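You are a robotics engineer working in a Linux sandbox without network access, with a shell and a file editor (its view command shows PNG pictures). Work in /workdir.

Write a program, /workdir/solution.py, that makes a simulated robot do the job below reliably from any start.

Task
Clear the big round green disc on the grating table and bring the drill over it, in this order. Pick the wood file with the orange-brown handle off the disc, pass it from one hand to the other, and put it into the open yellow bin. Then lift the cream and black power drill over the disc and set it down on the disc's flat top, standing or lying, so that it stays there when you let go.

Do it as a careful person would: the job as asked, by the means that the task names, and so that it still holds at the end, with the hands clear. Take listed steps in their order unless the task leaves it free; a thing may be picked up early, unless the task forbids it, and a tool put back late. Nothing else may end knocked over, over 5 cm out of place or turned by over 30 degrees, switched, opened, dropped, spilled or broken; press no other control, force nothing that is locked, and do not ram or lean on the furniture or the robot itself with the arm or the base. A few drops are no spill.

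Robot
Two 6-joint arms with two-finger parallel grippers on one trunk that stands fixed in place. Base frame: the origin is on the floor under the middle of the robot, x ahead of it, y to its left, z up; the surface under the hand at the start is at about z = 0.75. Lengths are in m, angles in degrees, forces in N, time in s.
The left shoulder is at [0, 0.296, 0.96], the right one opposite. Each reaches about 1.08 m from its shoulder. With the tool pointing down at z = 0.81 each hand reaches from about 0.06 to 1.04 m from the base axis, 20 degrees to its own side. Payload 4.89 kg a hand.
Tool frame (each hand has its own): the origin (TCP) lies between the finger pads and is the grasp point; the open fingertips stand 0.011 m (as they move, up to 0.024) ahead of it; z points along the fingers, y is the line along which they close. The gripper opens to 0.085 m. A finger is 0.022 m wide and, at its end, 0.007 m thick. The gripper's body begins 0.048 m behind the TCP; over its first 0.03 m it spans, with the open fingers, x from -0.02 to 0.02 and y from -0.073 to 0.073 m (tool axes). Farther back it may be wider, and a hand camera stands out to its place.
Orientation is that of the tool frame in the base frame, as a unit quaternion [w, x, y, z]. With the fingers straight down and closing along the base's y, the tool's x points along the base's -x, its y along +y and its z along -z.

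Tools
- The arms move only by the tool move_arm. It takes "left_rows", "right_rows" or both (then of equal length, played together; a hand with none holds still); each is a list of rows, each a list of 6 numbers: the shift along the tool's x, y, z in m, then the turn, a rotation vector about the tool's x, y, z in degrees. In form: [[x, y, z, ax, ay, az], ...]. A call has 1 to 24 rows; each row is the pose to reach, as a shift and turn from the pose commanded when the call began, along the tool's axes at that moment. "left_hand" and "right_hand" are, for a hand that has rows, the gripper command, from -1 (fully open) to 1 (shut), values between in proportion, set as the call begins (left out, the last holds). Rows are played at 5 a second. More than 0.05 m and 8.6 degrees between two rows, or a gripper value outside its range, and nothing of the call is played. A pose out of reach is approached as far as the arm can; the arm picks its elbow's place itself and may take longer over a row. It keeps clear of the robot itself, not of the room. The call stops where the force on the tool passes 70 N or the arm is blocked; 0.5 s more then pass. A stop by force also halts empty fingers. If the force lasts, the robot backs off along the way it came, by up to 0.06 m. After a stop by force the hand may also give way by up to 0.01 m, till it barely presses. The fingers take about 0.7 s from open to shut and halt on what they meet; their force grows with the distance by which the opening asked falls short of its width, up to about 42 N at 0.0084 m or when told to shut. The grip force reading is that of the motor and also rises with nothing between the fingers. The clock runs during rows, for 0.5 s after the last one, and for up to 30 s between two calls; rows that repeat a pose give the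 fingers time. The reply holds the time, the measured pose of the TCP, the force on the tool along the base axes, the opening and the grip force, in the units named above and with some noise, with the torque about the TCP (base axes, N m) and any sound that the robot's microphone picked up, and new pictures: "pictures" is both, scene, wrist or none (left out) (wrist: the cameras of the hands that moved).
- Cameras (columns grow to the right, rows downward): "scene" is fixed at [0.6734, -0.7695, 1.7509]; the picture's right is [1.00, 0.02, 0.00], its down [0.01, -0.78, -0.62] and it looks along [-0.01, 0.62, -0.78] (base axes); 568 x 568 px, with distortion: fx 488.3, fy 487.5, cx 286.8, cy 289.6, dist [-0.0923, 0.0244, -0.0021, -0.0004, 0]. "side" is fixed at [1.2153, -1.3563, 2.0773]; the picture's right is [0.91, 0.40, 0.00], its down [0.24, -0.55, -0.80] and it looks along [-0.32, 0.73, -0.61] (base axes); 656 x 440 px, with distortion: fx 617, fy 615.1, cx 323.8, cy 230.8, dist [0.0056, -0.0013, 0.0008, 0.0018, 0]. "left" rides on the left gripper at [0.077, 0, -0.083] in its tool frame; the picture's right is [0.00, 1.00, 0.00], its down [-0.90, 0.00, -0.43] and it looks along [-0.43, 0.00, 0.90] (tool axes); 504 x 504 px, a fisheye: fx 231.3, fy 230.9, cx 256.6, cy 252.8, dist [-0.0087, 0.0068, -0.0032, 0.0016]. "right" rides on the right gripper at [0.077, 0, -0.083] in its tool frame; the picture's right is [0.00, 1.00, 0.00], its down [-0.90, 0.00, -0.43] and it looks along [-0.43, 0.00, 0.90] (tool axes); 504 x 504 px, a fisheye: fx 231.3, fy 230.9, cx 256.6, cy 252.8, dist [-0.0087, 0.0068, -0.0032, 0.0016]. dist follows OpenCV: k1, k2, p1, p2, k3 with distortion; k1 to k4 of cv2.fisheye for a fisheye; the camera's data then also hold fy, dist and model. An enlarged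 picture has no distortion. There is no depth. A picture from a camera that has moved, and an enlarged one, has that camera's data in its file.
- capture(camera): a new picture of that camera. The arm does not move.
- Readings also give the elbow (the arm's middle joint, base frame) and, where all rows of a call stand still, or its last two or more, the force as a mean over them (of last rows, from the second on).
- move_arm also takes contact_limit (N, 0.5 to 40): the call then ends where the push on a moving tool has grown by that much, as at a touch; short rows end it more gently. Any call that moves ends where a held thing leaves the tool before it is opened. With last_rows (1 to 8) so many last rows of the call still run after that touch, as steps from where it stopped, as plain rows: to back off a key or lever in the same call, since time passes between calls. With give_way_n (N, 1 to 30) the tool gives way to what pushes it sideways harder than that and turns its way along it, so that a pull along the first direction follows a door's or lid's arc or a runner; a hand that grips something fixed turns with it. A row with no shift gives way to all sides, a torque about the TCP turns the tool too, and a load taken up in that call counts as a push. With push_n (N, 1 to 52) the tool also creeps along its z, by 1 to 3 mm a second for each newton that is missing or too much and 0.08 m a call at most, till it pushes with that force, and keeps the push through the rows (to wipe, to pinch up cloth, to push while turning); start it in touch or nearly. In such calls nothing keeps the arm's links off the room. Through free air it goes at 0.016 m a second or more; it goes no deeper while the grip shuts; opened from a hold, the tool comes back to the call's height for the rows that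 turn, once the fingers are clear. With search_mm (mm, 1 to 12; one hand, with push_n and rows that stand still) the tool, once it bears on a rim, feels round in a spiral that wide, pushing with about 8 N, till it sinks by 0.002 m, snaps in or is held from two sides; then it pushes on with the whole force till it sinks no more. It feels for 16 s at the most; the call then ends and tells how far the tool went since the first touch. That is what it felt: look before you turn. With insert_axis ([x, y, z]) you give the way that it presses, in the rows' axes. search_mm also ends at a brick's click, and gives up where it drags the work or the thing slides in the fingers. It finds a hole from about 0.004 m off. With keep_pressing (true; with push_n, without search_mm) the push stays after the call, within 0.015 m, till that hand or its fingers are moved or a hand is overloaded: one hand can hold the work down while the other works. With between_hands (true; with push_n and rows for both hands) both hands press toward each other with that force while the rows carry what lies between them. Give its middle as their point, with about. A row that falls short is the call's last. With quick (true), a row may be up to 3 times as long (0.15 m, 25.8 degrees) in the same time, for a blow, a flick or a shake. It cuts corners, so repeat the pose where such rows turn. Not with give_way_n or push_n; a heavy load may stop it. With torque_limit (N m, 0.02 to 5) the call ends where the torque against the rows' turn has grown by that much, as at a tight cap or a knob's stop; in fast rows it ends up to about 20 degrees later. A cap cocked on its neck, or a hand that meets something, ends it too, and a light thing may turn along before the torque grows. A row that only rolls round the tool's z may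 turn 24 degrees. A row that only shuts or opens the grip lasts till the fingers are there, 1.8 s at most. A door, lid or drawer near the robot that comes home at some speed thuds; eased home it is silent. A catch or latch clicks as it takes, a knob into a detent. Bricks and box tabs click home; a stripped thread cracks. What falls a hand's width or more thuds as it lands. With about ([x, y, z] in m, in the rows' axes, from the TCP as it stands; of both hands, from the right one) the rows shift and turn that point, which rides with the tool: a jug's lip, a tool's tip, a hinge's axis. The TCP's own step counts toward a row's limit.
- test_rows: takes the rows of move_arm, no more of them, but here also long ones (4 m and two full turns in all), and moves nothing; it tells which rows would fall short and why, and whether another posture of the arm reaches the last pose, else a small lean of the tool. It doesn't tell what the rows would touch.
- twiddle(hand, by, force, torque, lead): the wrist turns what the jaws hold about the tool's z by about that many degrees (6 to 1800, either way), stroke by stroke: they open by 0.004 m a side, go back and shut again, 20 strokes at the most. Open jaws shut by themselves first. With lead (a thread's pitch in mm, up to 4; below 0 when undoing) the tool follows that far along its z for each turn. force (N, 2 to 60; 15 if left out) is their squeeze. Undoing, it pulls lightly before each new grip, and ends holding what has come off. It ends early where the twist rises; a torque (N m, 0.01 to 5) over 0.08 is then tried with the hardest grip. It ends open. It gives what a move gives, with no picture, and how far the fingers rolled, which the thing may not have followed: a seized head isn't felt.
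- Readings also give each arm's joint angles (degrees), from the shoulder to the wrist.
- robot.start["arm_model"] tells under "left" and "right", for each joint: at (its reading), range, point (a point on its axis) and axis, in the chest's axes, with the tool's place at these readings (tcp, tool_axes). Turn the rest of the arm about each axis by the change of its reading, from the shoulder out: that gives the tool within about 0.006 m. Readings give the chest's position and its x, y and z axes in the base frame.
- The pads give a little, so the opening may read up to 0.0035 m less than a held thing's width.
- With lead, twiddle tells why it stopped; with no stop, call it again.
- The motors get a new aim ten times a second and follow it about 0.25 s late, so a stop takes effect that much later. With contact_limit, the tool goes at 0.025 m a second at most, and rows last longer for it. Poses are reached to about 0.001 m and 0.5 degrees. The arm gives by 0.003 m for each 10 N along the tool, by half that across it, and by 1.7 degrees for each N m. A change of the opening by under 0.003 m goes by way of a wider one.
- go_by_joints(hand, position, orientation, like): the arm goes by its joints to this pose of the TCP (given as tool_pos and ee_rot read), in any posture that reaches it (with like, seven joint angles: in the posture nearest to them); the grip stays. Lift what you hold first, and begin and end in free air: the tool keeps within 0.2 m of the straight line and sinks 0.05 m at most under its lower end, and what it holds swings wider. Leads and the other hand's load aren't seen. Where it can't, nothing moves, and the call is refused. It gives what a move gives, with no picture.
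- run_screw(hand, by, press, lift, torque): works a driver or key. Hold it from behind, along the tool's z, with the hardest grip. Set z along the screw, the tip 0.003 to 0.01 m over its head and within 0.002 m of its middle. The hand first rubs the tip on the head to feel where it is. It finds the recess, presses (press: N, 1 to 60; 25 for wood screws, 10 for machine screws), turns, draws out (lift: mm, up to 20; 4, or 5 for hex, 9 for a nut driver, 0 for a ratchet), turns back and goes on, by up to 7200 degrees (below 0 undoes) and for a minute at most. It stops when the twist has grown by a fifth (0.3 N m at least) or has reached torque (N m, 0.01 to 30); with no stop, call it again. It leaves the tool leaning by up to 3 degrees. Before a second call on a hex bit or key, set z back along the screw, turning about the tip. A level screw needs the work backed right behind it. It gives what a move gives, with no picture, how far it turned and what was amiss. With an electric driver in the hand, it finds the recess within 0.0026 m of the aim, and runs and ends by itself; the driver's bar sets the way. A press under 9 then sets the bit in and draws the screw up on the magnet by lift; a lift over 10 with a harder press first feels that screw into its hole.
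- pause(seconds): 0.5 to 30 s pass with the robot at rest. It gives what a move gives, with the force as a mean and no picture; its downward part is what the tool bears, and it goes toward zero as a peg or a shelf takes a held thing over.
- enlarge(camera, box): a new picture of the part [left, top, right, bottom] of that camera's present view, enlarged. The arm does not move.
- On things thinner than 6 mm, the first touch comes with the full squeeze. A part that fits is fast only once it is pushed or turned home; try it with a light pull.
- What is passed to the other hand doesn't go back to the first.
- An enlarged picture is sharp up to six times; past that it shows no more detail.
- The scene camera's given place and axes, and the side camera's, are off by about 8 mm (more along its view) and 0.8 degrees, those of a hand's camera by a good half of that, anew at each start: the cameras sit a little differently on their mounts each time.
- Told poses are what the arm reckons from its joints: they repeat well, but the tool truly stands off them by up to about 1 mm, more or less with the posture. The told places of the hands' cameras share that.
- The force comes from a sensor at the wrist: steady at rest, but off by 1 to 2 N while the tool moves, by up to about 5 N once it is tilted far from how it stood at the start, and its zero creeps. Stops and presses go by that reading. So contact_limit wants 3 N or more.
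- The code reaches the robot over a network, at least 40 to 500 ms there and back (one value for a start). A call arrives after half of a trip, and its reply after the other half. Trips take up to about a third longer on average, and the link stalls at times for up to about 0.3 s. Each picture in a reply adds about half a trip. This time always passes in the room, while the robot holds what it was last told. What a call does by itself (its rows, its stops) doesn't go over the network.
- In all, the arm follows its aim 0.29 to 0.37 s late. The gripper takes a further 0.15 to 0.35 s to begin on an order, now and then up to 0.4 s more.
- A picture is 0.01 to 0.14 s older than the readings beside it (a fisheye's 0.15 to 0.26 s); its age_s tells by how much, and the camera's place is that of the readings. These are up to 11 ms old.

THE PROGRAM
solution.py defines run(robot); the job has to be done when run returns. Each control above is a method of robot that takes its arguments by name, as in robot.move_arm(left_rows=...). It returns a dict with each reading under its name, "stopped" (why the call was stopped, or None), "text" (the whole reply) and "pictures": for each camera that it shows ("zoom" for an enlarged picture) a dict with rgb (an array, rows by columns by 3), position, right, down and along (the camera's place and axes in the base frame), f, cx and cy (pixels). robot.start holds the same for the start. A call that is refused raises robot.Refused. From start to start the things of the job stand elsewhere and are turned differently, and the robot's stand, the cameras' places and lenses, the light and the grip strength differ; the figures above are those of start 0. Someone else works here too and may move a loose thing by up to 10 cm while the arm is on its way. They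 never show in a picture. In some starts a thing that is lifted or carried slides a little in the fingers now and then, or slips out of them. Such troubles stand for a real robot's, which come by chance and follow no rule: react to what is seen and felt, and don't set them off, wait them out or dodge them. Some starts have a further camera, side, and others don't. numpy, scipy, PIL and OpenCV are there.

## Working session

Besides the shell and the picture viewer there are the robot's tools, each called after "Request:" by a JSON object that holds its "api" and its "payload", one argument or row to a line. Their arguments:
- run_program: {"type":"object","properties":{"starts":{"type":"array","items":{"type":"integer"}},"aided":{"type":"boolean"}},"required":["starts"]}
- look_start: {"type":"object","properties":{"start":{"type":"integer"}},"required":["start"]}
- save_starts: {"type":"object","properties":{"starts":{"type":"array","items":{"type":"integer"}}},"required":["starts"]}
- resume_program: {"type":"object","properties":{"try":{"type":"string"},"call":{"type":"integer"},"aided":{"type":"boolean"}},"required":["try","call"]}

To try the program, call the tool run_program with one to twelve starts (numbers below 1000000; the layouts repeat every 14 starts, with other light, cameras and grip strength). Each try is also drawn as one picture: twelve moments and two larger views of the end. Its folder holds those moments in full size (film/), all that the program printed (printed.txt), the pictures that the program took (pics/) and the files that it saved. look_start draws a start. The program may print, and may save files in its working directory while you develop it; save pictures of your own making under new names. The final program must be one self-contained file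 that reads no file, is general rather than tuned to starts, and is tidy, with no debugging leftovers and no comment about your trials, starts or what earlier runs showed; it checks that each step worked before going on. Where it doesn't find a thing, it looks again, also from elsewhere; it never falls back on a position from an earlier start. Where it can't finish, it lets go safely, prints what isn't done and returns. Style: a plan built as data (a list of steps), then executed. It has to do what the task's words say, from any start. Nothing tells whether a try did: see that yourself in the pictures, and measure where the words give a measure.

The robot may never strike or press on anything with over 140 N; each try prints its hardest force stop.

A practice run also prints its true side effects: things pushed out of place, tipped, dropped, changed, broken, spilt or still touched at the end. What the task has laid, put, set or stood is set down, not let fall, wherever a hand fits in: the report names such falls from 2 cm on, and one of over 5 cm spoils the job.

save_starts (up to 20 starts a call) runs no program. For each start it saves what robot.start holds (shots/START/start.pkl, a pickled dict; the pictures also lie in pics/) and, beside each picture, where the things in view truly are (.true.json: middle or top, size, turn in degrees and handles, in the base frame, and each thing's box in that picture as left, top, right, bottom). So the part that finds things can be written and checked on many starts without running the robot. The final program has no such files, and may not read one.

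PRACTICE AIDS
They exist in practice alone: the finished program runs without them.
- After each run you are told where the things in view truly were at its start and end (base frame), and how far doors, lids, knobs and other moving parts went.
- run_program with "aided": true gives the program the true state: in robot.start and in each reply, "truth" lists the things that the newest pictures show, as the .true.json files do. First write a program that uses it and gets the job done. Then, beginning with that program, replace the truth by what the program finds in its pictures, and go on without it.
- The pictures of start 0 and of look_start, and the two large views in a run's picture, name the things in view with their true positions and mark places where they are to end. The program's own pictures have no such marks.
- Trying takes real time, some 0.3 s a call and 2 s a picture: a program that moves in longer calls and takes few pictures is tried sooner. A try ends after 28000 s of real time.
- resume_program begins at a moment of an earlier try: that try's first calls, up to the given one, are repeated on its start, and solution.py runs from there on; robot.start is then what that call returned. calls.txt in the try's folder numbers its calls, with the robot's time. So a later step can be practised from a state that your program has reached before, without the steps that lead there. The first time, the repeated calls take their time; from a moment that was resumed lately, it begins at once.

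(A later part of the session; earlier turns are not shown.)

View /workdir/dev/m1.png

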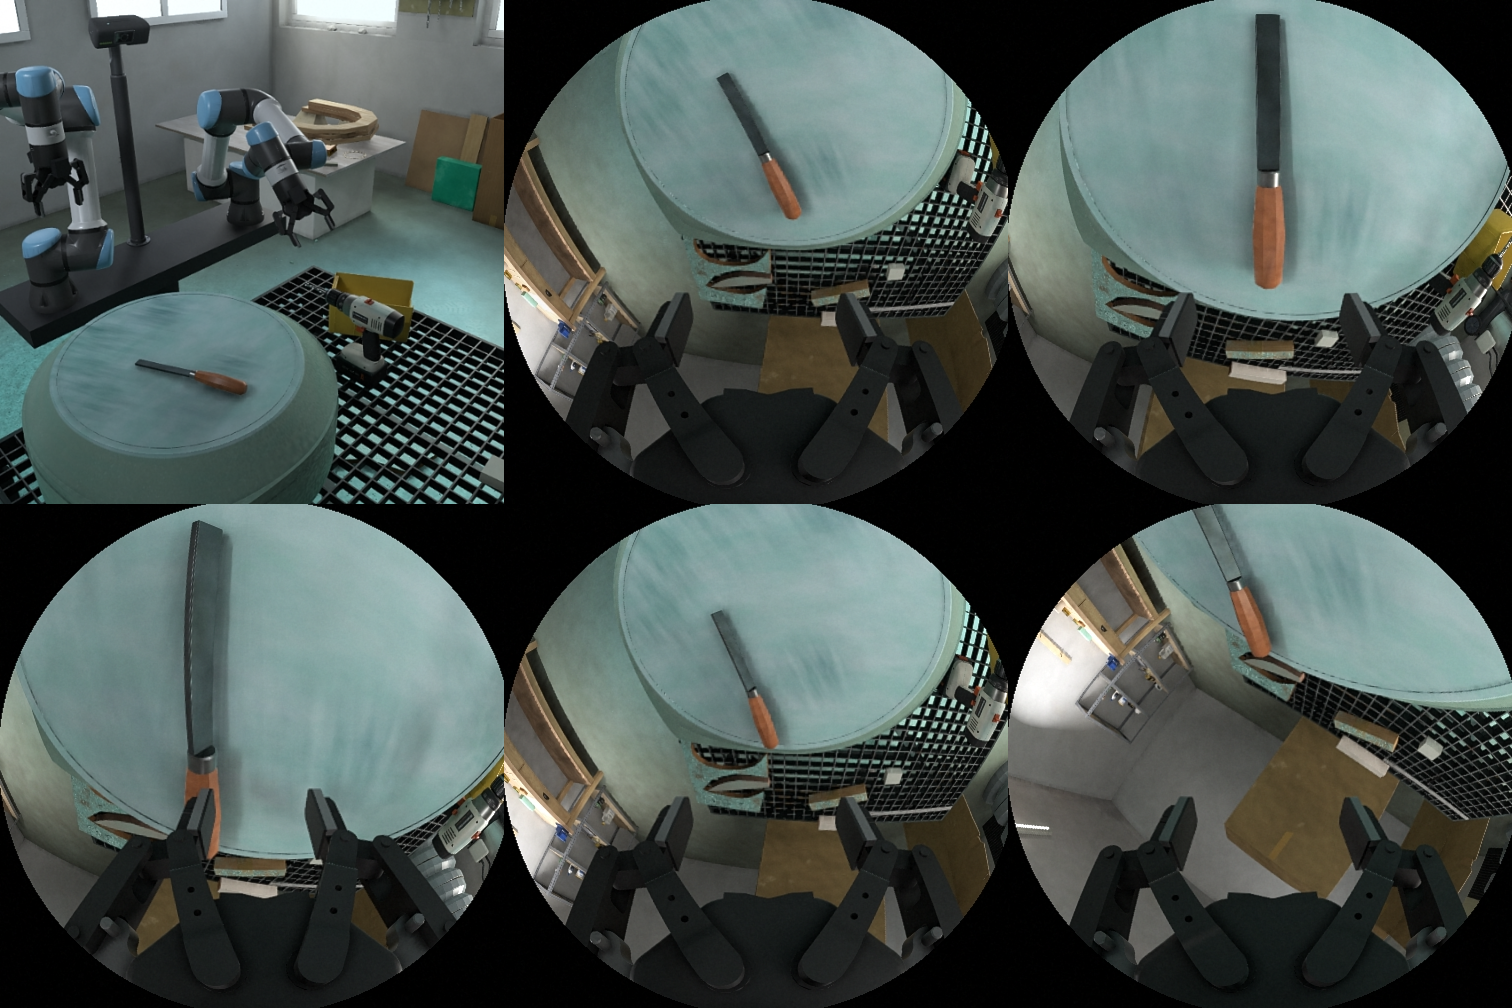

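```bash
cd /workdir; cat dev/parts/p3_view.py dev/parts/p4_things.py dev/parts/p5_find.py
```

```text
# ---------------------------------------------------------------- pictures

class View:
    """A picture with its camera, and with what may stand before the thing that is looked at:
    some spheres (`blind`) and the bin, given by its pose."""

    def __init__(self, camera, picture, offset, gains, blind, bin_pose):
        self.camera, self.offset, self.gains, self.blind, self.bin_pose = camera, offset, gains, blind, bin_pose
        self.rgb = (np.asarray(picture["rgb"]) * gains).astype(np.float32)
        self.position = np.asarray(picture["position"], float) + offset
        self.axes = np.array([picture["right"], picture["down"], picture["along"]], float)
        self.focal = np.array([picture["f"], picture.get("fy", picture["f"])])
        self.centre = np.array([picture["cx"], picture["cy"]])
        self.fisheye = picture.get("model") == "fisheye"
        self.dist = np.asarray(picture.get("dist", np.zeros(5)), float)

    def behind(self, *spheres):
        """The same view with more that stands in the way."""
        view = copy.copy(self)
        view.blind = np.vstack([self.blind, *spheres])
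        return view

    def _bend(self, plane):
        """Distort normalised picture coordinates."""
        k = self.dist
        a, b = plane[..., 0], plane[..., 1]
        r2 = a * a + b * b
        if self.fisheye:
            return plane * (1 + r2 * (k[0] + r2 * (k[1] + r2 * (k[2] + r2 * k[3]))))[..., None]
        skew = np.stack([2 * k[2] * a * b + k[3] * (r2 + 2 * a * a),
                         2 * k[3] * a * b + k[2] * (r2 + 2 * b * b)], -1)
        return plane * (1 + r2 * (k[0] + r2 * (k[1] + r2 * k[4])))[..., None] + skew

    def project(self, points):
        """Pixels of points, and which of them lie in the picture."""
        local = (np.asarray(points, float) - self.position) @ self.axes.T
        across = np.hypot(local[..., 0], local[..., 1]) + 1e-12
        angle = np.arctan2(across, local[..., 2])
        widest = 1.07 if self.fisheye else 0.85
        spread = np.minimum(angle, 1.3) if self.fisheye else np.tan(np.minimum(angle, widest))
        pixels = self._bend(local[..., :2] * (spread / across)[..., None]) * self.focal + self.centre
        size = np.array(self.rgb.shape[1::-1])
        return pixels, (angle < widest) & ((pixels > 1) & (pixels < size - 2)).all(-1)

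    def rays(self, pixels):
        bent = (np.asarray(pixels, float) - self.centre) / self.focal
        plane = bent
        for _ in range(8):
            plane = plane + bent - self._bend(plane)
        r = np.linalg.norm(plane, axis=-1, keepdims=True) + 1e-12
        angle = r if self.fisheye else np.arctan(r)
        return np.concatenate([plane / r * np.sin(angle), np.cos(angle)], -1) @ self.axes

    def on_level(self, pixels, height):
        """Where the rays through these pixels meet a level plane."""
        rays = self.rays(pixels)
        return self.position + rays * (height - self.position[2]) / np.minimum(rays[..., 2:], -0.05)

    def hidden(self, points, depth=np.inf):
        """Which directions are covered by blind spheres that lie nearer than this depth."""
        rays = unit(points - self.position)
        hit = np.zeros(rays.shape[:-1], bool)
        for *centre, radius in self.blind:
            towards = centre - self.position
            if radius < np.linalg.norm(towards) < depth + radius:
                hit |= rays @ towards > math.sqrt(towards @ towards - radius ** 2)
        return hit

    def walled_off(self, points, body):
        """In which directions a wall of the bin stands before a body, given by points all over it."""
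        if self.bin_pose is None or not len(body):
            return False
        rays, towards = unit(points - self.position), body - self.position
        depths = np.linalg.norm(towards, axis=1)[(rays @ unit(towards).T).argmax(-1)]
        eye = carry(inverse(self.bin_pose), self.position)
        return box_depth(eye, rays @ self.bin_pose[:3, :3], BIN_BOXES[:-1]) < depths - 0.015

    def sample(self, image, points):
        """Values of a picture-sized image at a 2-D array of points, and where they are seen."""
        pixels, inside = self.project(points)
        return cv2.remap(image, pixels.astype(np.float32), None, cv2.INTER_LINEAR), inside


def hand_outline(opening):
    """Spheres, in the tool frame, that cover the fingers and the palm in a picture."""
    _, tip = finger_state(opening)
    linkage = hand_spheres(opening)[5:] + (0, 0, 0, 0.003)
    parts = [linkage[linkage[:, 0] < 0.05], beads((0, -0.025, -0.073), (0, 0.025, -0.073), 0.028, 5)]
    for side in (-1, 1):
        y = opening / 2
        parts.append(beads((0, side * (y + 0.006), tip - 0.006), (0, side * (y + 0.012), tip - 0.045), 0.010, 6))
        parts.append(beads((0.014, side * (y + 0.012), tip - 0.05), (0.014, side * 0.013, -0.077), 0.010, 8))
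        parts.append(beads((0, side * (y + 0.02), tip - 0.055), (0, side * 0.045, -0.075), 0.018, 4))
    return np.vstack(parts)


def camera_offset(view, tool, opening):
    """How far a hand's camera sits from its told place (tool axes), from the edges of its
    fingertips against a bright ground. None if they don't stand out."""
    _, tip = finger_state(opening)
    inner, outer = [], []
    for side in (-1, 1):
        y = side * opening / 2
        for a, b, out in (((-0.007, y, tip), (0.007, y, tip), (0, 0, 0.0013)),
                          ((-0.011, y, tip - 0.016), (-0.011, y, tip - 0.004), (-0.0013, 0, 0))):
            inner.append(np.linspace(a, b, 10) - out)
            outer.append(np.linspace(a, b, 10) + out)
    inner, outer = np.vstack(inner), np.vstack(outer)
    grey = cv2.GaussianBlur(view.rgb.mean(2), (0, 0), 0.8)

    def contrast(offsets):
        dark, light = (view.sample(grey, carry(tool, edge - offsets[:, None]))[0] for edge in (inner, outer))
        step = (light - dark) / (np.abs(light - dark) + light + 20) * 2
        return step.reshape(len(offsets), 4, -1).mean(2)

    best = np.zeros(3)
    for reach, count in ((0.02, 29), (0.0016, 9), (0.0004, 9)):
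        grid = np.linspace(-reach, reach, count)
        offsets = best + np.stack(np.meshgrid(grid, grid, grid), -1).reshape(-1, 3)
        edges = contrast(offsets)
        top = (edges.mean(1) + 0.3 * edges.min(1)).argmax()
        best = offsets[top]
    return best if edges[top].min() > 0.2 else None


# ---------------------------------------------------------------- the things of the job

TABLE, DISC_TOP = 0.75, 0.997
DISC_COLOUR = np.array([0.82, 1.0, 1.01])
WARM, YELLOW, CREAM, BLACK, PLAIN = range(1, 6)


def disc_distance(points):
    """Distance to the disc of points taken from the middle of its top."""
    radius, height = np.hypot(points[..., 0], points[..., 1]), points[..., 2]
    return np.maximum.reduce([height, radius - 0.338, 0.68 * (radius - 0.268) + 0.73 * height])


def block(low, high):
    return np.array(list(product(*zip(low, high))))


def barrel(*rings, height=0.0, sides=12, tall=1.0):
    """Corners of a faceted body along x, from (x, half width) pairs."""
    angles = (np.arange(sides) + 0.5) * 2 * math.pi / sides
    ring = np.column_stack([0 * angles, np.cos(angles), tall * np.sin(angles)]) / math.cos(math.pi / sides)
    return np.vstack([ring * radius + (x, 0, height) for x, radius in rings])


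class Thing:
    """A rigid thing.

    pieces: (colour, corners) of its convex parts. telling: how much each colour counts in
    recognising it; the first is searched for, at the points `marks`. spheres or boxes: its body,
    for clearance. rests: roughly how it is turned when at rest; none if it rests at any roll about x.
    """

    def __init__(self, name, pieces, telling, marks, mass_centre, rests=(np.eye(4),), spheres=(), boxes=None):
        self.name, self.telling, self.marks, self.mass_centre = name, telling, marks, mass_centre
        self.spheres, self.boxes = np.vstack([np.zeros((0, 4)), *spheres]), boxes
        self.colours = [colour for colour, _ in pieces]
        self.corners = np.vstack([corners for _, corners in pieces])
        ends = np.cumsum([0] + [len(corners) for _, corners in pieces])
        self.slices = [slice(a, b) for a, b in zip(ends, ends[1:])]
        self.middles = np.array([corners.mean(0) for _, corners in pieces])
        self.round = not rests
        self.rests = [self.settled(rest) for rest in rests or [np.eye(4)]]

    def middle(self, pose):
        return carry(pose, self.mass_centre)

    def lowest(self, pose):
        corners = carry(pose, self.corners)
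        return corners[corners[:, 2].argmin()]

    def rested(self, pose, height):
        return raised(pose, height - self.lowest(pose)[2])

    def settled(self, pose):
        """The pose on a level surface at height 0 into which it would rock from this one."""
        def rocked(angles):
            return self.rested(turn(X, angles[0]) @ turn(Y, angles[1]) @ pose, 0)
        return rocked(nearest_best(lambda angles: self.middle(rocked(angles))[2], 2, 1.0))

    def levelling(self, pose):
        """Axis and angle of the least turn after which it could rest on a level."""
        ups = [pose[:3, :3] @ rest[2, :3] for rest in self.rests]
        if self.round:
            ups = [frame(UP, x=UP, z=pose[:3, :3] @ self.rests[0][0, :3])[:3, 0]]
        return min((tilt_between(up, UP) for up in ups), key=lambda tilt: tilt[1])

    def levelled(self, pose, height):
        return self.rested(about(self.middle(pose), turn(*self.levelling(pose))) @ pose, height)

    def moved(self, a, b):
        return np.linalg.norm(carry(a, self.corners) - carry(b, self.corners), axis=1).max()

    def distance(self, pose, points):
        local = carry(inverse(pose), points)
        return sphere_distance(local, self.spheres) if self.boxes is None else box_distance(local, self.boxes)


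# The file: x along the handle from its butt, z across the blade's flats. The blade dips a little.
FERRULE = 0.12
BLADE = shift(FERRULE, 0, -0.001) @ turn(Y, 4.1)
FILE_TIP = carry(BLADE, (0.125, 0, 0))
HANDLE = Thing("handle", [
    (WARM, barrel((0, 0.007), (0.008, 0.013), (0.06, 0.0136), (0.101, 0.01), (0.105, 0.0088), sides=8)),
], telling={WARM: 1.0}, marks=[(0.05, 0, 0)], mass_centre=(0.052, 0, 0))
FILE = Thing("file", [
    (WARM, HANDLE.corners),
    (PLAIN, barrel((0.105, 0.0086), (0.118, 0.0086))),
    (BLACK, carry(BLADE, block((0, -0.0087, -0.0025), (0.125, 0.0087, 0.0025)))),
], telling={WARM: 0.8, BLACK: 0.2}, marks=HANDLE.marks, mass_centre=(0.13, 0, 0), rests=(), spheres=[
    beads((0.0135, 0, 0), (0.07, 0, 0), 0.0148, 5), beads((0.085, 0, 0), (0.11, 0, 0), 0.012, 3),
    *(placed(BLADE, beads((0, y, 0), (0.122, y, 0), 0.003, 8)) for y in (-0.006, 0.006))])

# The bin: on its base, y from the low front lip to the back wall. The last box is its floor.
BIN_FLOOR, BIN_RIM, BIN_INSIDE = 0.006, 0.125, (0.142, 0.225)
BIN_BOXES = np.array([[(-0.075, -0.1175, 0), (-0.071, 0.1175, BIN_RIM)],
                      [(0.071, -0.1175, 0), (0.075, 0.1175, BIN_RIM)],
                      [(-0.075, 0.1125, 0), (0.075, 0.1175, BIN_RIM)],
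                      [(-0.075, 0.1025, 0.109), (0.075, 0.1175, BIN_RIM)],
                      [(-0.075, -0.1175, 0), (0.075, -0.1125, 0.072)],
                      [(-0.075, -0.1175, 0), (0.075, 0.1175, BIN_FLOOR)]])
# After a fall, the file may also lean on something or lie across the bin.
FILE_LEANS = [raised(FILE.rests[0], BIN_RIM), *(FILE.rested(turn(Y, slope), 0) for slope in (-60, -35, 35, 60))]
BIN = Thing("bin", [(YELLOW, block(*box)) for box in BIN_BOXES], telling={YELLOW: 1.0},
            marks=[(0, 0, 0.09)], mass_centre=(0, 0, 0.05), boxes=BIN_BOXES)

# The drill: standing on its battery, x towards the bit. Switch, trigger and catch are red.
# It can also lie on either side, or be tipped forward over its toe onto the bit.
DRILL_AXIS, DRILL_TOE, DRILL_WEIGHT = 0.198, (0.075, 0, 0), 17.5
DRILL = Thing("drill", [
    (CREAM, barrel((-0.047, 0.026), (-0.02, 0.029), (0.035, 0.029), (0.055, 0.028),
                   height=DRILL_AXIS, tall=1.1)),
    (BLACK, barrel((-0.076, 0.019), (-0.047, 0.026), height=DRILL_AXIS, tall=1.1)),
    (PLAIN, barrel((0.055, 0.027), (0.078, 0.027), height=DRILL_AXIS)),
    (BLACK, barrel((0.078, 0.025), (0.098, 0.025), height=DRILL_AXIS)),
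    (BLACK, barrel((0.098, 0.021), (0.135, 0.021), (0.147, 0.012), height=DRILL_AXIS)),
    (PLAIN, barrel((0.147, 0.003), (0.218, 0.003), height=DRILL_AXIS, sides=4)),
    (WARM, block((0.007, -0.009, 0.229), (0.025, 0.009, 0.238))),
    (WARM, block((0.022, -0.008, 0.135), (0.04, 0.008, 0.16))),
    (BLACK, block((-0.028, -0.016, 0.075), (0.02, 0.016, 0.168))),
    (CREAM, np.vstack([block((-0.035, -0.035, 0.05), (0.07, 0.035, 0.062)),
                       block((-0.03, -0.025, 0.062), (0.055, 0.025, 0.075))])),
    (BLACK, block((-0.04, -0.037, 0), (0.075, 0.037, 0.05))),
    (WARM, block((0.075, -0.014, 0.03), (0.079, 0.014, 0.044))),
], telling={WARM: 0.3, CREAM: 0.45, BLACK: 0.25},
    marks=[(0.016, 0, 0.235), (0.031, 0, 0.148), (0.077, 0, 0.037)],
    mass_centre=(0.022, 0, 0.12), rests=(np.eye(4), turn(X, 90), turn(X, -90), turn(Y, 53)), spheres=[
    beads((-0.047, 0, DRILL_AXIS), (0.07, 0, DRILL_AXIS), 0.031, 7),
    beads((0.09, 0, DRILL_AXIS), (0.13, 0, DRILL_AXIS), 0.023, 3),
    beads((0.15, 0, DRILL_AXIS), (0.217, 0, DRILL_AXIS), 0.005, 8),
    beads((-0.005, 0, 0.08), (0, 0, 0.16), 0.024, 5),
    *(beads((-0.018, y, 0.026), (0.053, y, 0.026), 0.027, 3) for y in (-0.014, 0.014))])


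# ---------------------------------------------------------------- finding things in pictures

RECOGNISED = 0.7
STILL_THERE = {FILE: 0.4, BIN: 0.6, DRILL: 0.6}
GRID = 0.004
GROUND = np.dstack(np.meshgrid(np.arange(0.1, 1.5, GRID), np.arange(-1.1, 1.1, GRID)))

# Ways in which a thing may be off its expected pose: shifts along, then turns about, x, y and z.
ON_LEVEL, ANY_LEVEL, IN_JAWS, BUT_ROLL, ANY_WAY = (0, 1, 5), (0, 1, 2, 5), (0, 2, 4), (0, 1, 2, 4, 5), range(6)

# A fitted pose: how well the pictures agree (0 to 1), how much is in view, and the pixels that speak for it.
Match = namedtuple("Match", "pose agreement shown evidence")


def disc_votes(view):
    """For each place on GROUND, how much the view shows the disc's two rims round a smooth top."""
    span = np.arange(-90, 91) * GRID
    spoke = span[None] + 1j * span[:, None]
    inside = (np.abs(spoke) < 0.21) / np.sum(np.abs(spoke) < 0.21)
    votes = 0
    for radius, height in ((0.245, DISC_TOP), (0.325, 0.93)):
        points = np.dstack([GROUND, np.full(GROUND.shape[:2], height)])
        flat, seen = view.sample(np.log(view.rgb.mean(2) + 20), points)
        slope = cv2.Sobel(flat, -1, 1, 0) + 1j * cv2.Sobel(flat, -1, 0, 1)
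        edges = slope ** 2 / (np.abs(slope) ** 2 + 0.02) * (seen & ~view.hidden(points))
        ring = (np.abs(np.abs(spoke) - radius) < 0.012) * np.exp(2j * np.angle(spoke))
        ring /= np.abs(ring).sum()
        votes += cv2.filter2D(edges.real, -1, ring.real) + cv2.filter2D(edges.imag, -1, ring.imag)
        votes -= 0.3 * cv2.filter2D(np.abs(edges), -1, inside)
    return votes


def colour_gains(view, disc):
    """Factors for red, green and blue that take out a colour cast, as the disc's top shows it."""
    span = np.linspace(-0.15, 0.15, 30)
    points = disc + np.dstack([*np.meshgrid(span, span), np.zeros((30, 30))])
    rgb, inside = view.sample(view.rgb, points)
    seen = inside & ~view.hidden(points)
    gains = DISC_COLOUR / np.median(rgb[seen], 0) if seen.mean() > 0.25 else np.ones(3)
    return gains / gains.mean()


def colour_maps(rgb):
    """For each colour of the things, how well each pixel matches it (0 to 1)."""
    red, green, blue = cv2.split(rgb)
    light = red + green + blue
    total = light + 60
    bright = light / (np.percentile(light[::4, ::4], 85) + 1)
    yellowness = (np.minimum(red, green) - blue - 0.5 * np.maximum(red - green, 0)) / total
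    maps = np.zeros((PLAIN + 1, *light.shape), np.float32)
    maps[WARM] = ramp((red - green) / total, 0.0, 0.07) * ramp(yellowness, 0.11, 0.06)
    maps[YELLOW] = ramp(yellowness, 0.04, 0.12)
    maps[CREAM] = (ramp((green - red) / total, 0.085, 0.055) * ramp(bright, 0.40, 0.60)
                   * ramp((red - blue) / total, 0.08, 0.04))
    # In the bin, the blade shows as a streak that is darker or less yellow than its surroundings.
    patch = np.ones((len(light) // 8,) * 2, np.uint8)
    around, in_bin = (cv2.morphologyEx(each, cv2.MORPH_CLOSE, patch) for each in (total, maps[YELLOW]))
    streak = np.maximum(1 - maps[YELLOW], ramp(total / around, 0.94, 0.86)) * (1 - maps[WARM])
    maps[BLACK] = np.maximum(ramp(bright, 0.58, 0.36) * ramp((red - blue) / total, 0.09, 0.04), in_bin * streak)
    return maps


class Window:
    """A small undistorted picture of a thing's surroundings, to compare drawn poses with."""

    # For each colour: what a pixel counts, and the match at which it speaks neither way.
    WEIGHT = np.array([0, 2.0, 1.0, 0.6, 0.6, 0], np.float32)[:, None, None]
    EVEN = np.array([0, 0.4, 0.4, 0.75, 0.65, 0], np.float32)[:, None, None]

    def __init__(self, view, thing, pose, margin, size):
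        self.thing, self.eye, self.size = thing, view.position, size
        corners = carry(pose, thing.corners) - self.eye
        rays, depths = unit(corners), np.linalg.norm(corners, axis=1)
        end = rays[(rays @ rays.mean(0)).argmin()]
        along = unit(end + rays[(rays @ end).argmin()])
        self.axes = (frame((0, 0, 0), x=end, z=along) @ turn(UP, 35))[:3, :3]
        spread = np.arccos(np.clip(rays @ along, -1, 1)) + margin / depths
        self.focal = size / 2 / math.tan(min(spread.max(), 1.1))
        grid = (np.arange(size) - size / 2) / self.focal
        points = self.eye + np.dstack([*np.meshgrid(grid, grid), np.ones((size, size))]) @ self.axes.T
        self.rgb, inside = view.sample(view.rgb, points)
        coarse = points[1::4, 1::4]
        hidden = view.hidden(coarse, depths.max()) | view.walled_off(coarse, carry(pose, thing.spheres[:, :3]))
        self.seen = inside & ~hidden.repeat(4, 0).repeat(4, 1)
        self.maps = colour_maps(self.rgb)
        self.area = (view.focal[0] / self.focal) ** 2 * (1 + grid ** 2 + grid[:, None] ** 2) ** -1.5
        self.evidence = ((self.maps - self.EVEN) * self.WEIGHT * self.area * self.seen).ravel()

    def draw(self, pose):
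        """The thing's colours as they would appear at this pose."""
        local = (carry(pose, self.thing.corners) - self.eye) @ self.axes
        pixels = local[:, :2] / np.maximum(local[:, 2:], 0.02) * self.focal + self.size / 2
        pixels = np.round(np.clip(pixels, -2000, 2000) * 16).astype(np.int32)
        depths = np.linalg.norm(carry(pose, self.thing.middles) - self.eye, axis=1)
        drawing = np.zeros((self.size, self.size), np.uint8)
        for piece in np.argsort(-depths):
            outline = cv2.convexHull(pixels[self.thing.slices[piece]])
            cv2.fillConvexPoly(drawing, outline, self.thing.colours[piece], shift=4)
        return drawing

    def score(self, pose):
        drawing = self.draw(pose).ravel()
        drawn = np.flatnonzero(drawing > 0)
        return self.evidence[drawing[drawn].astype(int) * drawing.size + drawn].sum()

    def pixels(self, pose):
        return self.area[(self.draw(pose) > 0) & self.seen].sum()

    def shown(self, pose):
        """How much of the thing's telling colours nothing hides."""
        drawing = self.draw(pose)
        return sum(weight * np.sum((drawing == colour) & self.seen) / (np.sum(drawing == colour) + 1)
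                   for colour, weight in self.thing.telling.items())

    def tally(self, pose):
        """For each telling colour: the pixels that agree, and those that could have."""
        drawing, counts = self.draw(pose), []
        for colour in self.thing.telling:
            expected, match = (drawing == colour) & self.seen, self.maps[colour] * self.area
            possible = self.area[expected].sum()
            if colour in (WARM, YELLOW):
                reach = 2 * int(0.12 * math.sqrt(expected.sum()) + 2) + 1
                near = cv2.dilate(expected.astype(np.uint8), np.ones((reach, reach))) > 0
                possible += match[near & (drawing == 0) & self.seen].sum()
            counts.append((match[expected].sum(), possible))
        return np.array(counts)


def refine(thing, views, pose, freedom=ON_LEVEL, pivot=None, reach=0.03, firmness=0):
    """The Match within about this reach of a pose that best explains the views.
    `freedom` is taken in the frame `pivot`, else in the room's axes at the thing's middle.
    `firmness` is the share of the score that each metre away from the given pose has to earn;
    in the jaws, sliding has to earn more than swinging."""
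    pivot = shift(*thing.middle(pose)) if pivot is None else pivot
    anchors = np.vstack([carry(inverse(pose), pivot[:3, 3]), thing.middles])
    expected = carry(pose, anchors)

    def moved(steps):
        twist = np.zeros(6)
        twist[list(freedom)] = steps * reach
        return pivot @ shift(*twist[:3]) @ turn(twist[3:], 500 * np.linalg.norm(twist[3:])) @ start

    def cost(steps):
        candidate = moved(steps)
        score = np.dot(weights, [window.score(candidate) for window in windows])
        slide, *shifts = np.linalg.norm(carry(candidate, anchors) - expected, axis=1)
        return abs(score) * firmness * (np.mean(shifts) + 3 * slide * (freedom == IN_JAWS)) - score

    for size in (160, 380):
        windows = [Window(view, thing, pose, reach + 0.01, size) for view in views]
        weights = [(window.pixels(pose) + 200) ** -0.5 for window in windows]
        start = inverse(pivot) @ pose
        pose = moved(nearest_best(cost, len(freedom), -0.2, nearest_best(cost, len(freedom), 0.5)))
        reach /= 3.5
    agreeing, possible = sum(weight * window.tally(pose) for weight, window in zip(weights, windows)).T
    agreement = np.dot(agreeing / (possible + 4 * max(weights)), list(thing.telling.values()))
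    return Match(pose, agreement, max(window.shown(pose) for window in windows),
                 sum(window.score(pose) for window in windows))


def refine_leaning(thing, views, pose, reach):
    """As refine, for a thing that needn't lie level. It takes views from more than one place."""
    return refine(thing, views, pose, BUT_ROLL if thing.round else ANY_WAY, pose @ shift(*thing.mass_centre), reach)


def blobs(view, colour, least=6):
    """Pixel centres of the picture's patches of one colour, the largest first."""
    mask = (colour_maps(view.rgb)[colour] > 0.7).astype(np.uint8)
    _, _, stats, centres = cv2.connectedComponentsWithStats(mask)
    order = 1 + np.argsort(-stats[1:, cv2.CC_STAT_AREA])
    return [centres[i] for i in order if stats[i, cv2.CC_STAT_AREA] >= least]


def search(thing, view, disc, rests):
    """Matches for the thing resting in one of these ways, on the table or on the disc."""
    guesses = []
    patches = blobs(view, next(iter(thing.telling)))[:25]
    for pixel, height, rest, mark in product(patches, (TABLE, DISC_TOP), rests, thing.marks):
        mark = carry(rest, mark)
        spot = view.on_level(pixel, height + mark[2])
        on_disc = np.linalg.norm((spot - disc)[:2]) < 0.28
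        if on_disc != (height == DISC_TOP) or spot[0] < 0.35 or np.linalg.norm(spot[:2]) > 1.2:
            continue
        poses = [shift(*spot) @ turn(UP, yaw) @ shift(*-mark) @ rest for yaw in range(0, 360, 12)]
        window = Window(view, thing, poses[0], 0.15, 200)
        scores = np.array([window.score(pose) for pose in poses])
        peaks = (scores >= np.roll(scores, 1)) & (scores > np.roll(scores, -1))
        guesses += [(scores[i], poses[i]) for i in np.flatnonzero(peaks)]
    guesses.sort(key=lambda guess: -guess[0])
    return [refine(thing, [view], pose) for _, pose in guesses[:10]]
```

```bash
cd /workdir; cat dev/parts/p6_rig.py; cat dev/mk.sh; cat dev/trailer.py
```

```text
# ---------------------------------------------------------------- the robot among the things

HANDS = ("right", "left")
WIDE = 0.085
ARM_ROOM = 0.025
THINNEST = {FILE: 0.002, DRILL: 0.02}
NEVER = -np.inf

# What a hand holds: the thing, its pose in the tool frame, and the opening when it was gripped.
Load = namedtuple("Load", "thing hold width")

Way = namedtuple("Way", "state cost path")
CLEAR, TIGHT, BARRED = range(3)


class Setback(Exception):
    """Something went other than planned."""


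def other(hand):
    return "left" if hand == "right" else "right"


def downward(x, y, z):
    return frame((x, y, z), x=-X, z=-UP)


def parking(hand):
    return downward(0.42, 0.5 if hand == "left" else -0.5, 1.25)


def ranked(options):
    """The choices of those (merit, choice) pairs that can be done, the best first."""
    return [choice for merit, choice in sorted(options, key=lambda option: -option[0]) if merit > NEVER]


def exists(choices):
    return any(True for _ in choices)


def first(choices, purpose):
    for choice in choices:
        return choice
    raise Setback(f"there is no way to {purpose}")


class Rig:
    """The robot, and what is known of the things round it."""

    def __init__(self, robot):
        self.robot, self.now = robot, robot.start
        chest = np.array(robot.start["chest position"])
        self.arms = {hand: Arm(robot.start["arm_model"][hand], chest) for hand in HANDS}
        self.fixed_cameras = [name for name in robot.start["pictures"] if name not in HANDS]
        self.camera_offsets, self.colour_gains = {}, {}
        self.disc = None
        self.lying = {}
        self.missing, self.fallen = {FILE, BIN, DRILL}, set()
        self.first_places, self.sightings = {}, {}
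        self.vain_looks, self.vain_grips = [], Counter()
        self.held = {}
        self.giver = self.taker = None
        self.passed = self.file_caught = False

    # Readings

    def pose(self, hand):
        w, *xyz = self.now[f"{hand}_ee_rot"]
        pose = shift(*self.now[f"{hand}_tool_pos"])
        pose[:3, :3] = Rotation.from_quat([*xyz, w]).as_matrix()
        return pose

    def opening(self, hand):
        return self.now[f"{hand}_grip_width"]

    def upward_force(self, hand):
        return self.now[f"{hand}_contact_force"][2]

    def holder(self, thing):
        return next((hand for hand, load in self.held.items() if load.thing is thing), None)

    def where(self, thing):
        hand = self.holder(thing)
        return self.pose(hand) @ self.held[hand].hold if hand else self.lying.get(thing)

    def look(self, camera, thing=None, fingers_hide=True):
        """A new view, which knows what stands in the way of this thing."""
        picture = self.call("capture", camera=camera)["pictures"][camera]
        blind = [self.body(hand, load=False) for hand in HANDS if hand != camera]
        blind += [placed(self.where(each), each.spheres + (0, 0, 0, 0.003)) for each in (FILE, DRILL)
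                  if each is not thing and each not in self.missing]
        offset = np.zeros(3)
        if camera in HANDS:
            offset = self.pose(camera)[:3, :3] @ self.camera_offsets.get(camera, offset)
            if fingers_hide:
                blind.append(placed(self.pose(camera), hand_outline(self.opening(camera))))
        return View(camera, picture, offset, self.colour_gains.get(camera, 1.0), np.vstack(blind), self.lying.get(BIN))

    def enlarge(self, view, point, half_width=48):
        """The part of a camera's present view round a point, in more detail."""
        middle = np.clip(view.project(point)[0], half_width, np.array(view.rgb.shape[1::-1]) - half_width)
        box = [round(value) for value in (*middle - half_width, *middle + half_width)]
        picture = self.call("enlarge", camera=view.camera, box=box)["pictures"]["zoom"]
        return View(view.camera, picture, view.offset, view.gains, view.blind, view.bin_pose)

    # Reach and clearance

    def rider(self, hand, opening=None, load=True):
        """The hand and its load as spheres in the tool frame. True stands for its present load."""
        load = self.held.get(hand) if load is True else load
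        spheres = hand_spheres(self.opening(hand) if opening is None else opening)
        return np.vstack([spheres, placed(load.hold, load.thing.spheres)]) if load else spheres

    def body(self, hand, pose=None, load=True):
        pose = self.pose(hand) if pose is None else pose
        return np.vstack([self.arms[hand].links(pose), placed(pose, self.rider(hand, load=load))])

    def busy_partner(self, hand):
        """The other arm's body if it holds something; an empty one would make way."""
        return self.body(other(hand)) if other(hand) in self.held else None

    def distances(self, points, partner=None, ignore=None):
        """Distances of points to the disc, to each thing and to a partner arm."""
        found = [thing.distance(pose, points) for thing, pose in self.lying.items()
                 if thing is not ignore and thing not in self.missing]
        if self.disc is not None:
            found.append(disc_distance(points - self.disc))
        if partner is not None:
            found.append(sphere_distance(points, partner))
        return found

    def swept(self, hand, poses, rider, padding):
        """The spheres of arm and hand at each pose, with some padding round the arm's links."""
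        return np.concatenate([self.arms[hand].posture(poses)[2] + (0, 0, 0, padding), placed(poses, rider)], 1)

    def clearances(self, hand, poses, rider, partner, ignore=None, padding=0):
        """The clearance from each obstacle at each pose. While a thing is missing, all below the
        disc's top counts as taken."""
        spheres = self.swept(hand, poses, rider, padding)
        points = spheres[..., :3]
        floor = np.maximum(points[..., 2] - (DISC_TOP if self.missing else TABLE), 0.3 - points[..., 0])
        return (np.array([floor, *self.distances(points, partner, ignore)]) - spheres[..., 3]).min(-1)

    def rate(self, hand, poses, rider, least, partner=None, ignore=None):
        """How comfortably the hand passes through these poses with at least this clearance.
        The arm's links, which feel no touch, always keep well clear."""
        ease = self.arms[hand].ease(poses)
        if ease < 4:
            return NEVER
        partner = self.busy_partner(hand) if partner is None else partner
        spare = self.clearances(hand, np.array(poses), rider, partner, ignore, max(ARM_ROOM - least, 0)).min(1) - least
        return min(ease, 22) - 300 * np.maximum(0.025 - spare, 0).sum() if spare.min() > 0 else NEVER

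    def drafts(self, hand, goal):
        """Plain ways to a pose, the shortest first: out, across and in. The drill stays level."""
        start = self.pose(hand)
        anchor = inverse(start) @ shift(*DRILL.middle(self.where(DRILL))) if self.holder(DRILL) == hand else np.eye(4)
        top = max(start[2, 3], goal[2, 3])

        def vias(pose):
            inward = unit((self.arms[hand].base - pose[:3, 3]) * (1, 1, 0))
            moves = product((0, 0.1, 0.25), top - pose[2, 3] + np.array([0, 0.08, 0.2]))
            return [pose, backed(pose, 0.1), *(shift(*inward * pull + UP * rise) @ pose for pull, rise in moves)]

        def leg(a, b, long_way=False):
            return sweep(a @ anchor, b @ anchor, long_way) @ inverse(anchor)

        outs, ins = [leg(start, via) for via in vias(start)], [leg(via, goal) for via in vias(goal)]
        return sorted((np.concatenate([out, leg(out[-1], back[0], long_way)[1:], back[1:]])
                       for out, back, long_way in product(outs, ins, (False, True))), key=len)

    def route(self, hand, goal, partner, margin):
        """The best Way to a pose: short, within reach and with about this margin to things."""
        rider, start = self.rider(hand), self.pose(hand)
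        ends = self.clearances(hand, np.array([start, goal]), rider, partner).min(1, keepdims=True)
        least_ease = min(0.5, self.arms[hand].ease([start]) - 1)

        def judged(path, limit=np.inf):
            ease = self.arms[hand].posture(path)[1]
            cost = len(path) + 0.2 * (np.maximum(8 - ease, 0) ** 2).sum()
            if cost > limit:
                return Way(BARRED, np.inf, path)
            room = self.clearances(hand, path, rider, partner)
            state = sum((room < np.minimum(ends - 0.003, least)).any() for least in (margin / 3, 0.003))
            cost += 20 * (np.maximum(1 - room / margin, 0) ** 2).sum()
            return Way(BARRED if ease.min() < least_ease else state, cost, path)

        def better(*ways):
            return min(ways, key=lambda way: way[:2])

        best = Way(BARRED, np.inf, None)
        for path in self.drafts(hand, goal):
            best = better(best, judged(path, best.cost if best.state == CLEAR else np.inf))
        room = self.clearances(hand, best.path, rider, partner)
        if best.state != CLEAR or (room < 0.7 * np.minimum(ends, margin)).any():
            best = better(best, judged(thread(relaxed(best.path, lambda path: judged(path).cost))))
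        return best

    def has_way(self, hand, goal):
        return self.route(hand, goal, self.busy_partner(hand), 0.05).state == CLEAR

    # Moving

    def call(self, control, **arguments):
        """Use a control of the robot, and see that no load has been lost."""
        try:
            self.now = {**self.now, **getattr(self.robot, control)(**arguments)}
        except self.robot.Refused as refusal:
            raise Setback(f"{control} was refused: {refusal}") from refusal
        for hand, load in self.held.items():
            if self.opening(hand) < THINNEST[load.thing]:
                self.unload(hand)
                self.missing.add(load.thing)
                self.fallen.add(load.thing)
                self.call("pause", seconds=2.0)
                raise Setback(f"the {load.thing.name} slipped out of the {hand} hand")
        return self.now

    def play(self, hand, path, speed, touch=None):
        """Run along a path, easing in and out. Tells whether a touch of this force ended it."""
        steps = np.array([gap(a, b) for a, b in zip(path, path[1:])]) / (0.04, 7.0)
        effort = np.r_[0, np.cumsum(steps.max(1) + 1e-6)] / speed
        calls = math.ceil(effort[-1] / 20)
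        count = math.ceil(effort[-1] / calls) + 2
        pace = np.minimum(np.minimum(np.arange(1, count + 1), np.arange(count, 0, -1)), 3)
        shares = np.append(np.cumsum(pace) / pace.sum(), 1)
        for call in range(calls):
            at = np.minimum((call + shares) / calls, 1) * effort[-1]
            start = self.pose(hand)
            local = inverse(start) @ path
            shifts = [np.interp(at, effort, local[:, axis, 3]) for axis in range(3)]
            turns = Slerp(effort, Rotation.from_matrix(local[:, :3, :3]))(at).as_rotvec(degrees=True)
            arguments = {f"{hand}_rows": np.column_stack([*shifts, turns]).tolist()}
            if touch:
                arguments["contact_limit"] = touch
            stopped = self.call("move_arm", **arguments)["stopped"]
            if stopped and touch and "as was asked" in stopped:
                return True
            if stopped:
                self.call("pause", seconds=0.5)
                raise Setback(f"the {hand} hand was stopped: {stopped}")
            aim = start @ shift(*np.array(shifts)[:, -1]) @ turn(turns[-1], np.linalg.norm(turns[-1]))
            distance, angle = gap(self.pose(hand), aim)
            if distance > 0.015 or angle > 5:
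                raise Setback(f"the {hand} hand fell short")
        return False

    def make_way(self, hand, path, room):
        """Park the other hand if it is empty and leaves less than this room along the path."""
        if other(hand) not in self.held:
            if self.clearances(hand, path, self.rider(hand), self.body(other(hand)))[-1].min() < room:
                self.park(other(hand))

    def move(self, hand, *keys, speed=0.4, touch=None):
        """Go straight through these poses."""
        path = thread([self.pose(hand), *keys])
        self.make_way(hand, path, 0.04)
        return self.play(hand, path, speed, touch)

    def reach(self, hand, goal, margin=0.05):
        """Find a way to a pose and take it."""
        state, _, path = self.route(hand, goal, self.busy_partner(hand), margin)
        if state == BARRED:
            raise Setback(f"the {hand} hand has no clear way")
        self.make_way(hand, path, 0.08)
        self.play(hand, path, 0.6 if hand in self.held else 1.0)

    def is_parked(self, hand):
        return gap(self.pose(hand), parking(hand))[0] < 0.02

    def park(self, hand):
        if not self.is_parked(hand):
            state, _, path = self.route(hand, parking(hand), self.body(other(hand)), 0.06)
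            if state == BARRED:
                raise Setback(f"the {hand} hand can't make way")
            self.play(hand, path, 0.8)

    def grip(self, hand, opening):
        if abs(self.opening(hand) - opening) > 0.004:
            self.call("move_arm", **{f"{hand}_rows": [[0] * 6] * 6, f"{hand}_hand": 1 - 2 * opening / WIDE})

    def seize(self, hand, thing, widest):
        """Shut the hand. If the opening fits, the thing is its load. The pads square it up, unless
        it is heavy and gripped aslant."""
        hold = inverse(self.pose(hand)) @ self.where(thing)
        self.grip(hand, 0)
        if not THINNEST[thing] < self.opening(hand) < widest:
            return False
        across = max(hold[:3, :3].T, key=lambda axis: abs(axis[1]))
        axis, angle = tilt_between(across, Y * np.sign(across[1]))
        if thing is FILE or angle < 8:
            hold = turn(axis, angle) @ hold
            hold[1, 3] = 0
        self.held.pop(self.holder(thing), None)
        self.lying.pop(thing, None)
        self.held[hand] = Load(thing, hold, self.opening(hand))
        self.vain_grips.clear()
        return True

    def unload(self, hand):
        load = self.held.pop(hand)
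        self.lying[load.thing] = self.pose(hand) @ load.hold

    def draw_back(self, hand, opening, distance):
        """Open the fingers, then take the hand straight back."""
        self.grip(hand, opening)
        self.move(hand, backed(self.pose(hand), distance))


#!/bin/bash
# mk.sh [final | extra-file...]
cd /workdir
if [ "$1" = final ]; then cat dev/parts/p*.py > solution.py; else cat dev/parts/p*.py dev/trailer.py "$@" > solution.py; fi
python3 -m pyflakes solution.py 2>/dev/null; python3 -c "compile(open('solution.py').read(),'s','exec')"


# ================= development logging
import builtins, pickle, sys, time, traceback
np.set_printoptions(precision=3, suppress=True, linewidth=200)
_log = open('log.txt', 'w') if not globals().get('OFFLINE') else sys.stdout
_S = {'n': 0, 'rig': None, 'rec': []}
def L(*a): builtins.print('[%d %.0f]' % (_S['n'], _S['rig'].now['clock'] if _S['rig'] else 0), *a, file=_log, flush=True)
def print(*a):
    if _log is not sys.stdout: builtins.print('[%d]' % _S['n'], *a)
    L('##', *a)
def P(T): return '%s %s' % (T[:3, 3].round(4).tolist(), Rotation.from_matrix(T[:3, :3]).as_euler('xyz', degrees=True).round(1).tolist())
class _Proxy:
    def __init__(s, robot, replay=(), hook=None):
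        s.r, s.Refused, s.replay, s.hook = robot, robot.Refused, list(replay), hook
        s.start = s.replay.pop(0)[2] if s.replay else robot.start
        s.f = open('rec.pkl', 'wb') if not globals().get('OFFLINE') else None
        s.save('start', {}, s.start)
    def save(s, name, kw, r):
        if s.f: pickle.dump((name, kw, dict(r)), s.f); s.f.flush()
    def __getattr__(s, name):
        def f(**kw):
            if s.replay:
                n, k, r = s.replay.pop(0)
                if n != name: L('REPLAY MISMATCH', n, name)
            else:
                r = (s.hook and s.hook(s, name, kw)) or getattr(s.r, name)(**kw)
                for t in r.get('truth') or ():
                    if 'centre' in t: _S.setdefault('truth', {})[t['name']] = t
            _S['n'] += 1; s.save(name, kw, r)
            extra = [l for l in r['text'].split('\n') if l.startswith(('heard', 'stopped'))]
            if extra: L('  >>', [e[:90] for e in extra], [(r[h + '_contact_force'], r[h + '_grip_width']) for h in HANDS if h + '_rows' in kw])
            return r
        return f
def _wrap(name, after):
    f = globals()[name]
    def g(*a, **k):
        try: r = f(*a, **k)
        except Setback:
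            after(None, *a); raise
        after(r, *a); return r
    globals()[name] = g
_refine = refine
def refine(thing, views, pose, *a, **k):
    m = _refine(thing, views, pose, *a, **k); _S['rec'].append((m, pose))
    if k.get('firmness') == 5: L(' detector %.2f moved %.1f' % (m.agreement, 1000 * thing.moved(m.pose, pose)))
    return m
def _rc(r, rig, thing, view):
    m, p = _S['rec'][-1]; L(' recheck', thing.name, 'agr %.2f shown %.2f moved %.1f' % (m.agreement, m.shown, 1000 * thing.moved(m.pose, p)), P(m.pose))
_wrap('still_there', _rc)
def _mh(r, rig, hand, views, *a):
    h = rig.held[hand]; ms = [m for m, p in _S['rec'] if np.allclose(m.pose, rig.where(h.thing), atol=1e-6)]
    L(' hold', hand, h.thing.name, 'agr %.2f' % ms[-1].agreement if ms else 'KEPT', P(h.hold), 'w', rig.opening(hand)); _S['rec'].clear()
_wrap('measure_hold', _mh)
_wrap('likely', lambda r, rig, thing, views, *a: L(' likely', thing.name, len(views), [('%.2f/%.2f' % (m.agreement, m.shown), thing.middle(m.pose).round(3).tolist(), round(math.degrees(math.atan2(m.pose[1, 0], m.pose[0, 0])))) for m in (r or [])[:3]]))
_wrap('from_two_sides', lambda r, rig, thing, *a: r and L(' two sides', ['%.2f' % m.agreement for m in r], '%.2f' % r[0].shown, P(r[0].pose)))
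_wrap('check_direction', lambda r, rig, views: L(' direction', [('%.3f' % m.agreement, round(m.evidence), '%.2f' % m.shown) for m, p in _S['rec'][-3:]], P(rig.lying[FILE])))
_wrap('camera_offset', lambda r, *a: L(' offset', None if r is None else (1000 * r).round(1)))
def _found(r, rig, thing):
    t = _S.get('truth', {}).get({FILE: 'wood file', BIN: 'parts bin', DRILL: 'power drill'}[thing])
    if thing in rig.lying and _S['n'] > 36 and t:
        L(' found' if thing not in rig.missing else ' NOT found', thing.name, carry(rig.lying[thing], {FILE: (0.1225, 0, 0), BIN: (0, 0, 0.062), DRILL: (0, 0, 0.138)}[thing]).round(3).tolist(), 'truth', t['centre'], t['yaw'], t['tilt'], t['foot_top_z'])
_wrap('find', _found)
def _step(st):
    def act(rig):
        _S['rig'] = rig; _S['step'] = st.name; t = time.process_time(); L('STEP', st.name)
        st.action(rig); L('  ok cpu %.1f' % (time.process_time() - t), *(['disc', rig.disc] if st.action is find_disc else []))
    return st._replace(action=act)
PLAN[:] = [_step(s) for s in PLAN]
_run = run
def _load(f, n):
    out = []
    with open(f, 'rb') as h:
        while len(out) <= n:
            try: out.append(pickle.load(h))
            except EOFError: break
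    return out
def run(robot):
    try: _run(_Proxy(robot, _load(*globals()['RESUME']) if globals().get('RESUME') else (), globals().get('HOOK')))
    except Exception:
        L(traceback.format_exc()); raise
```

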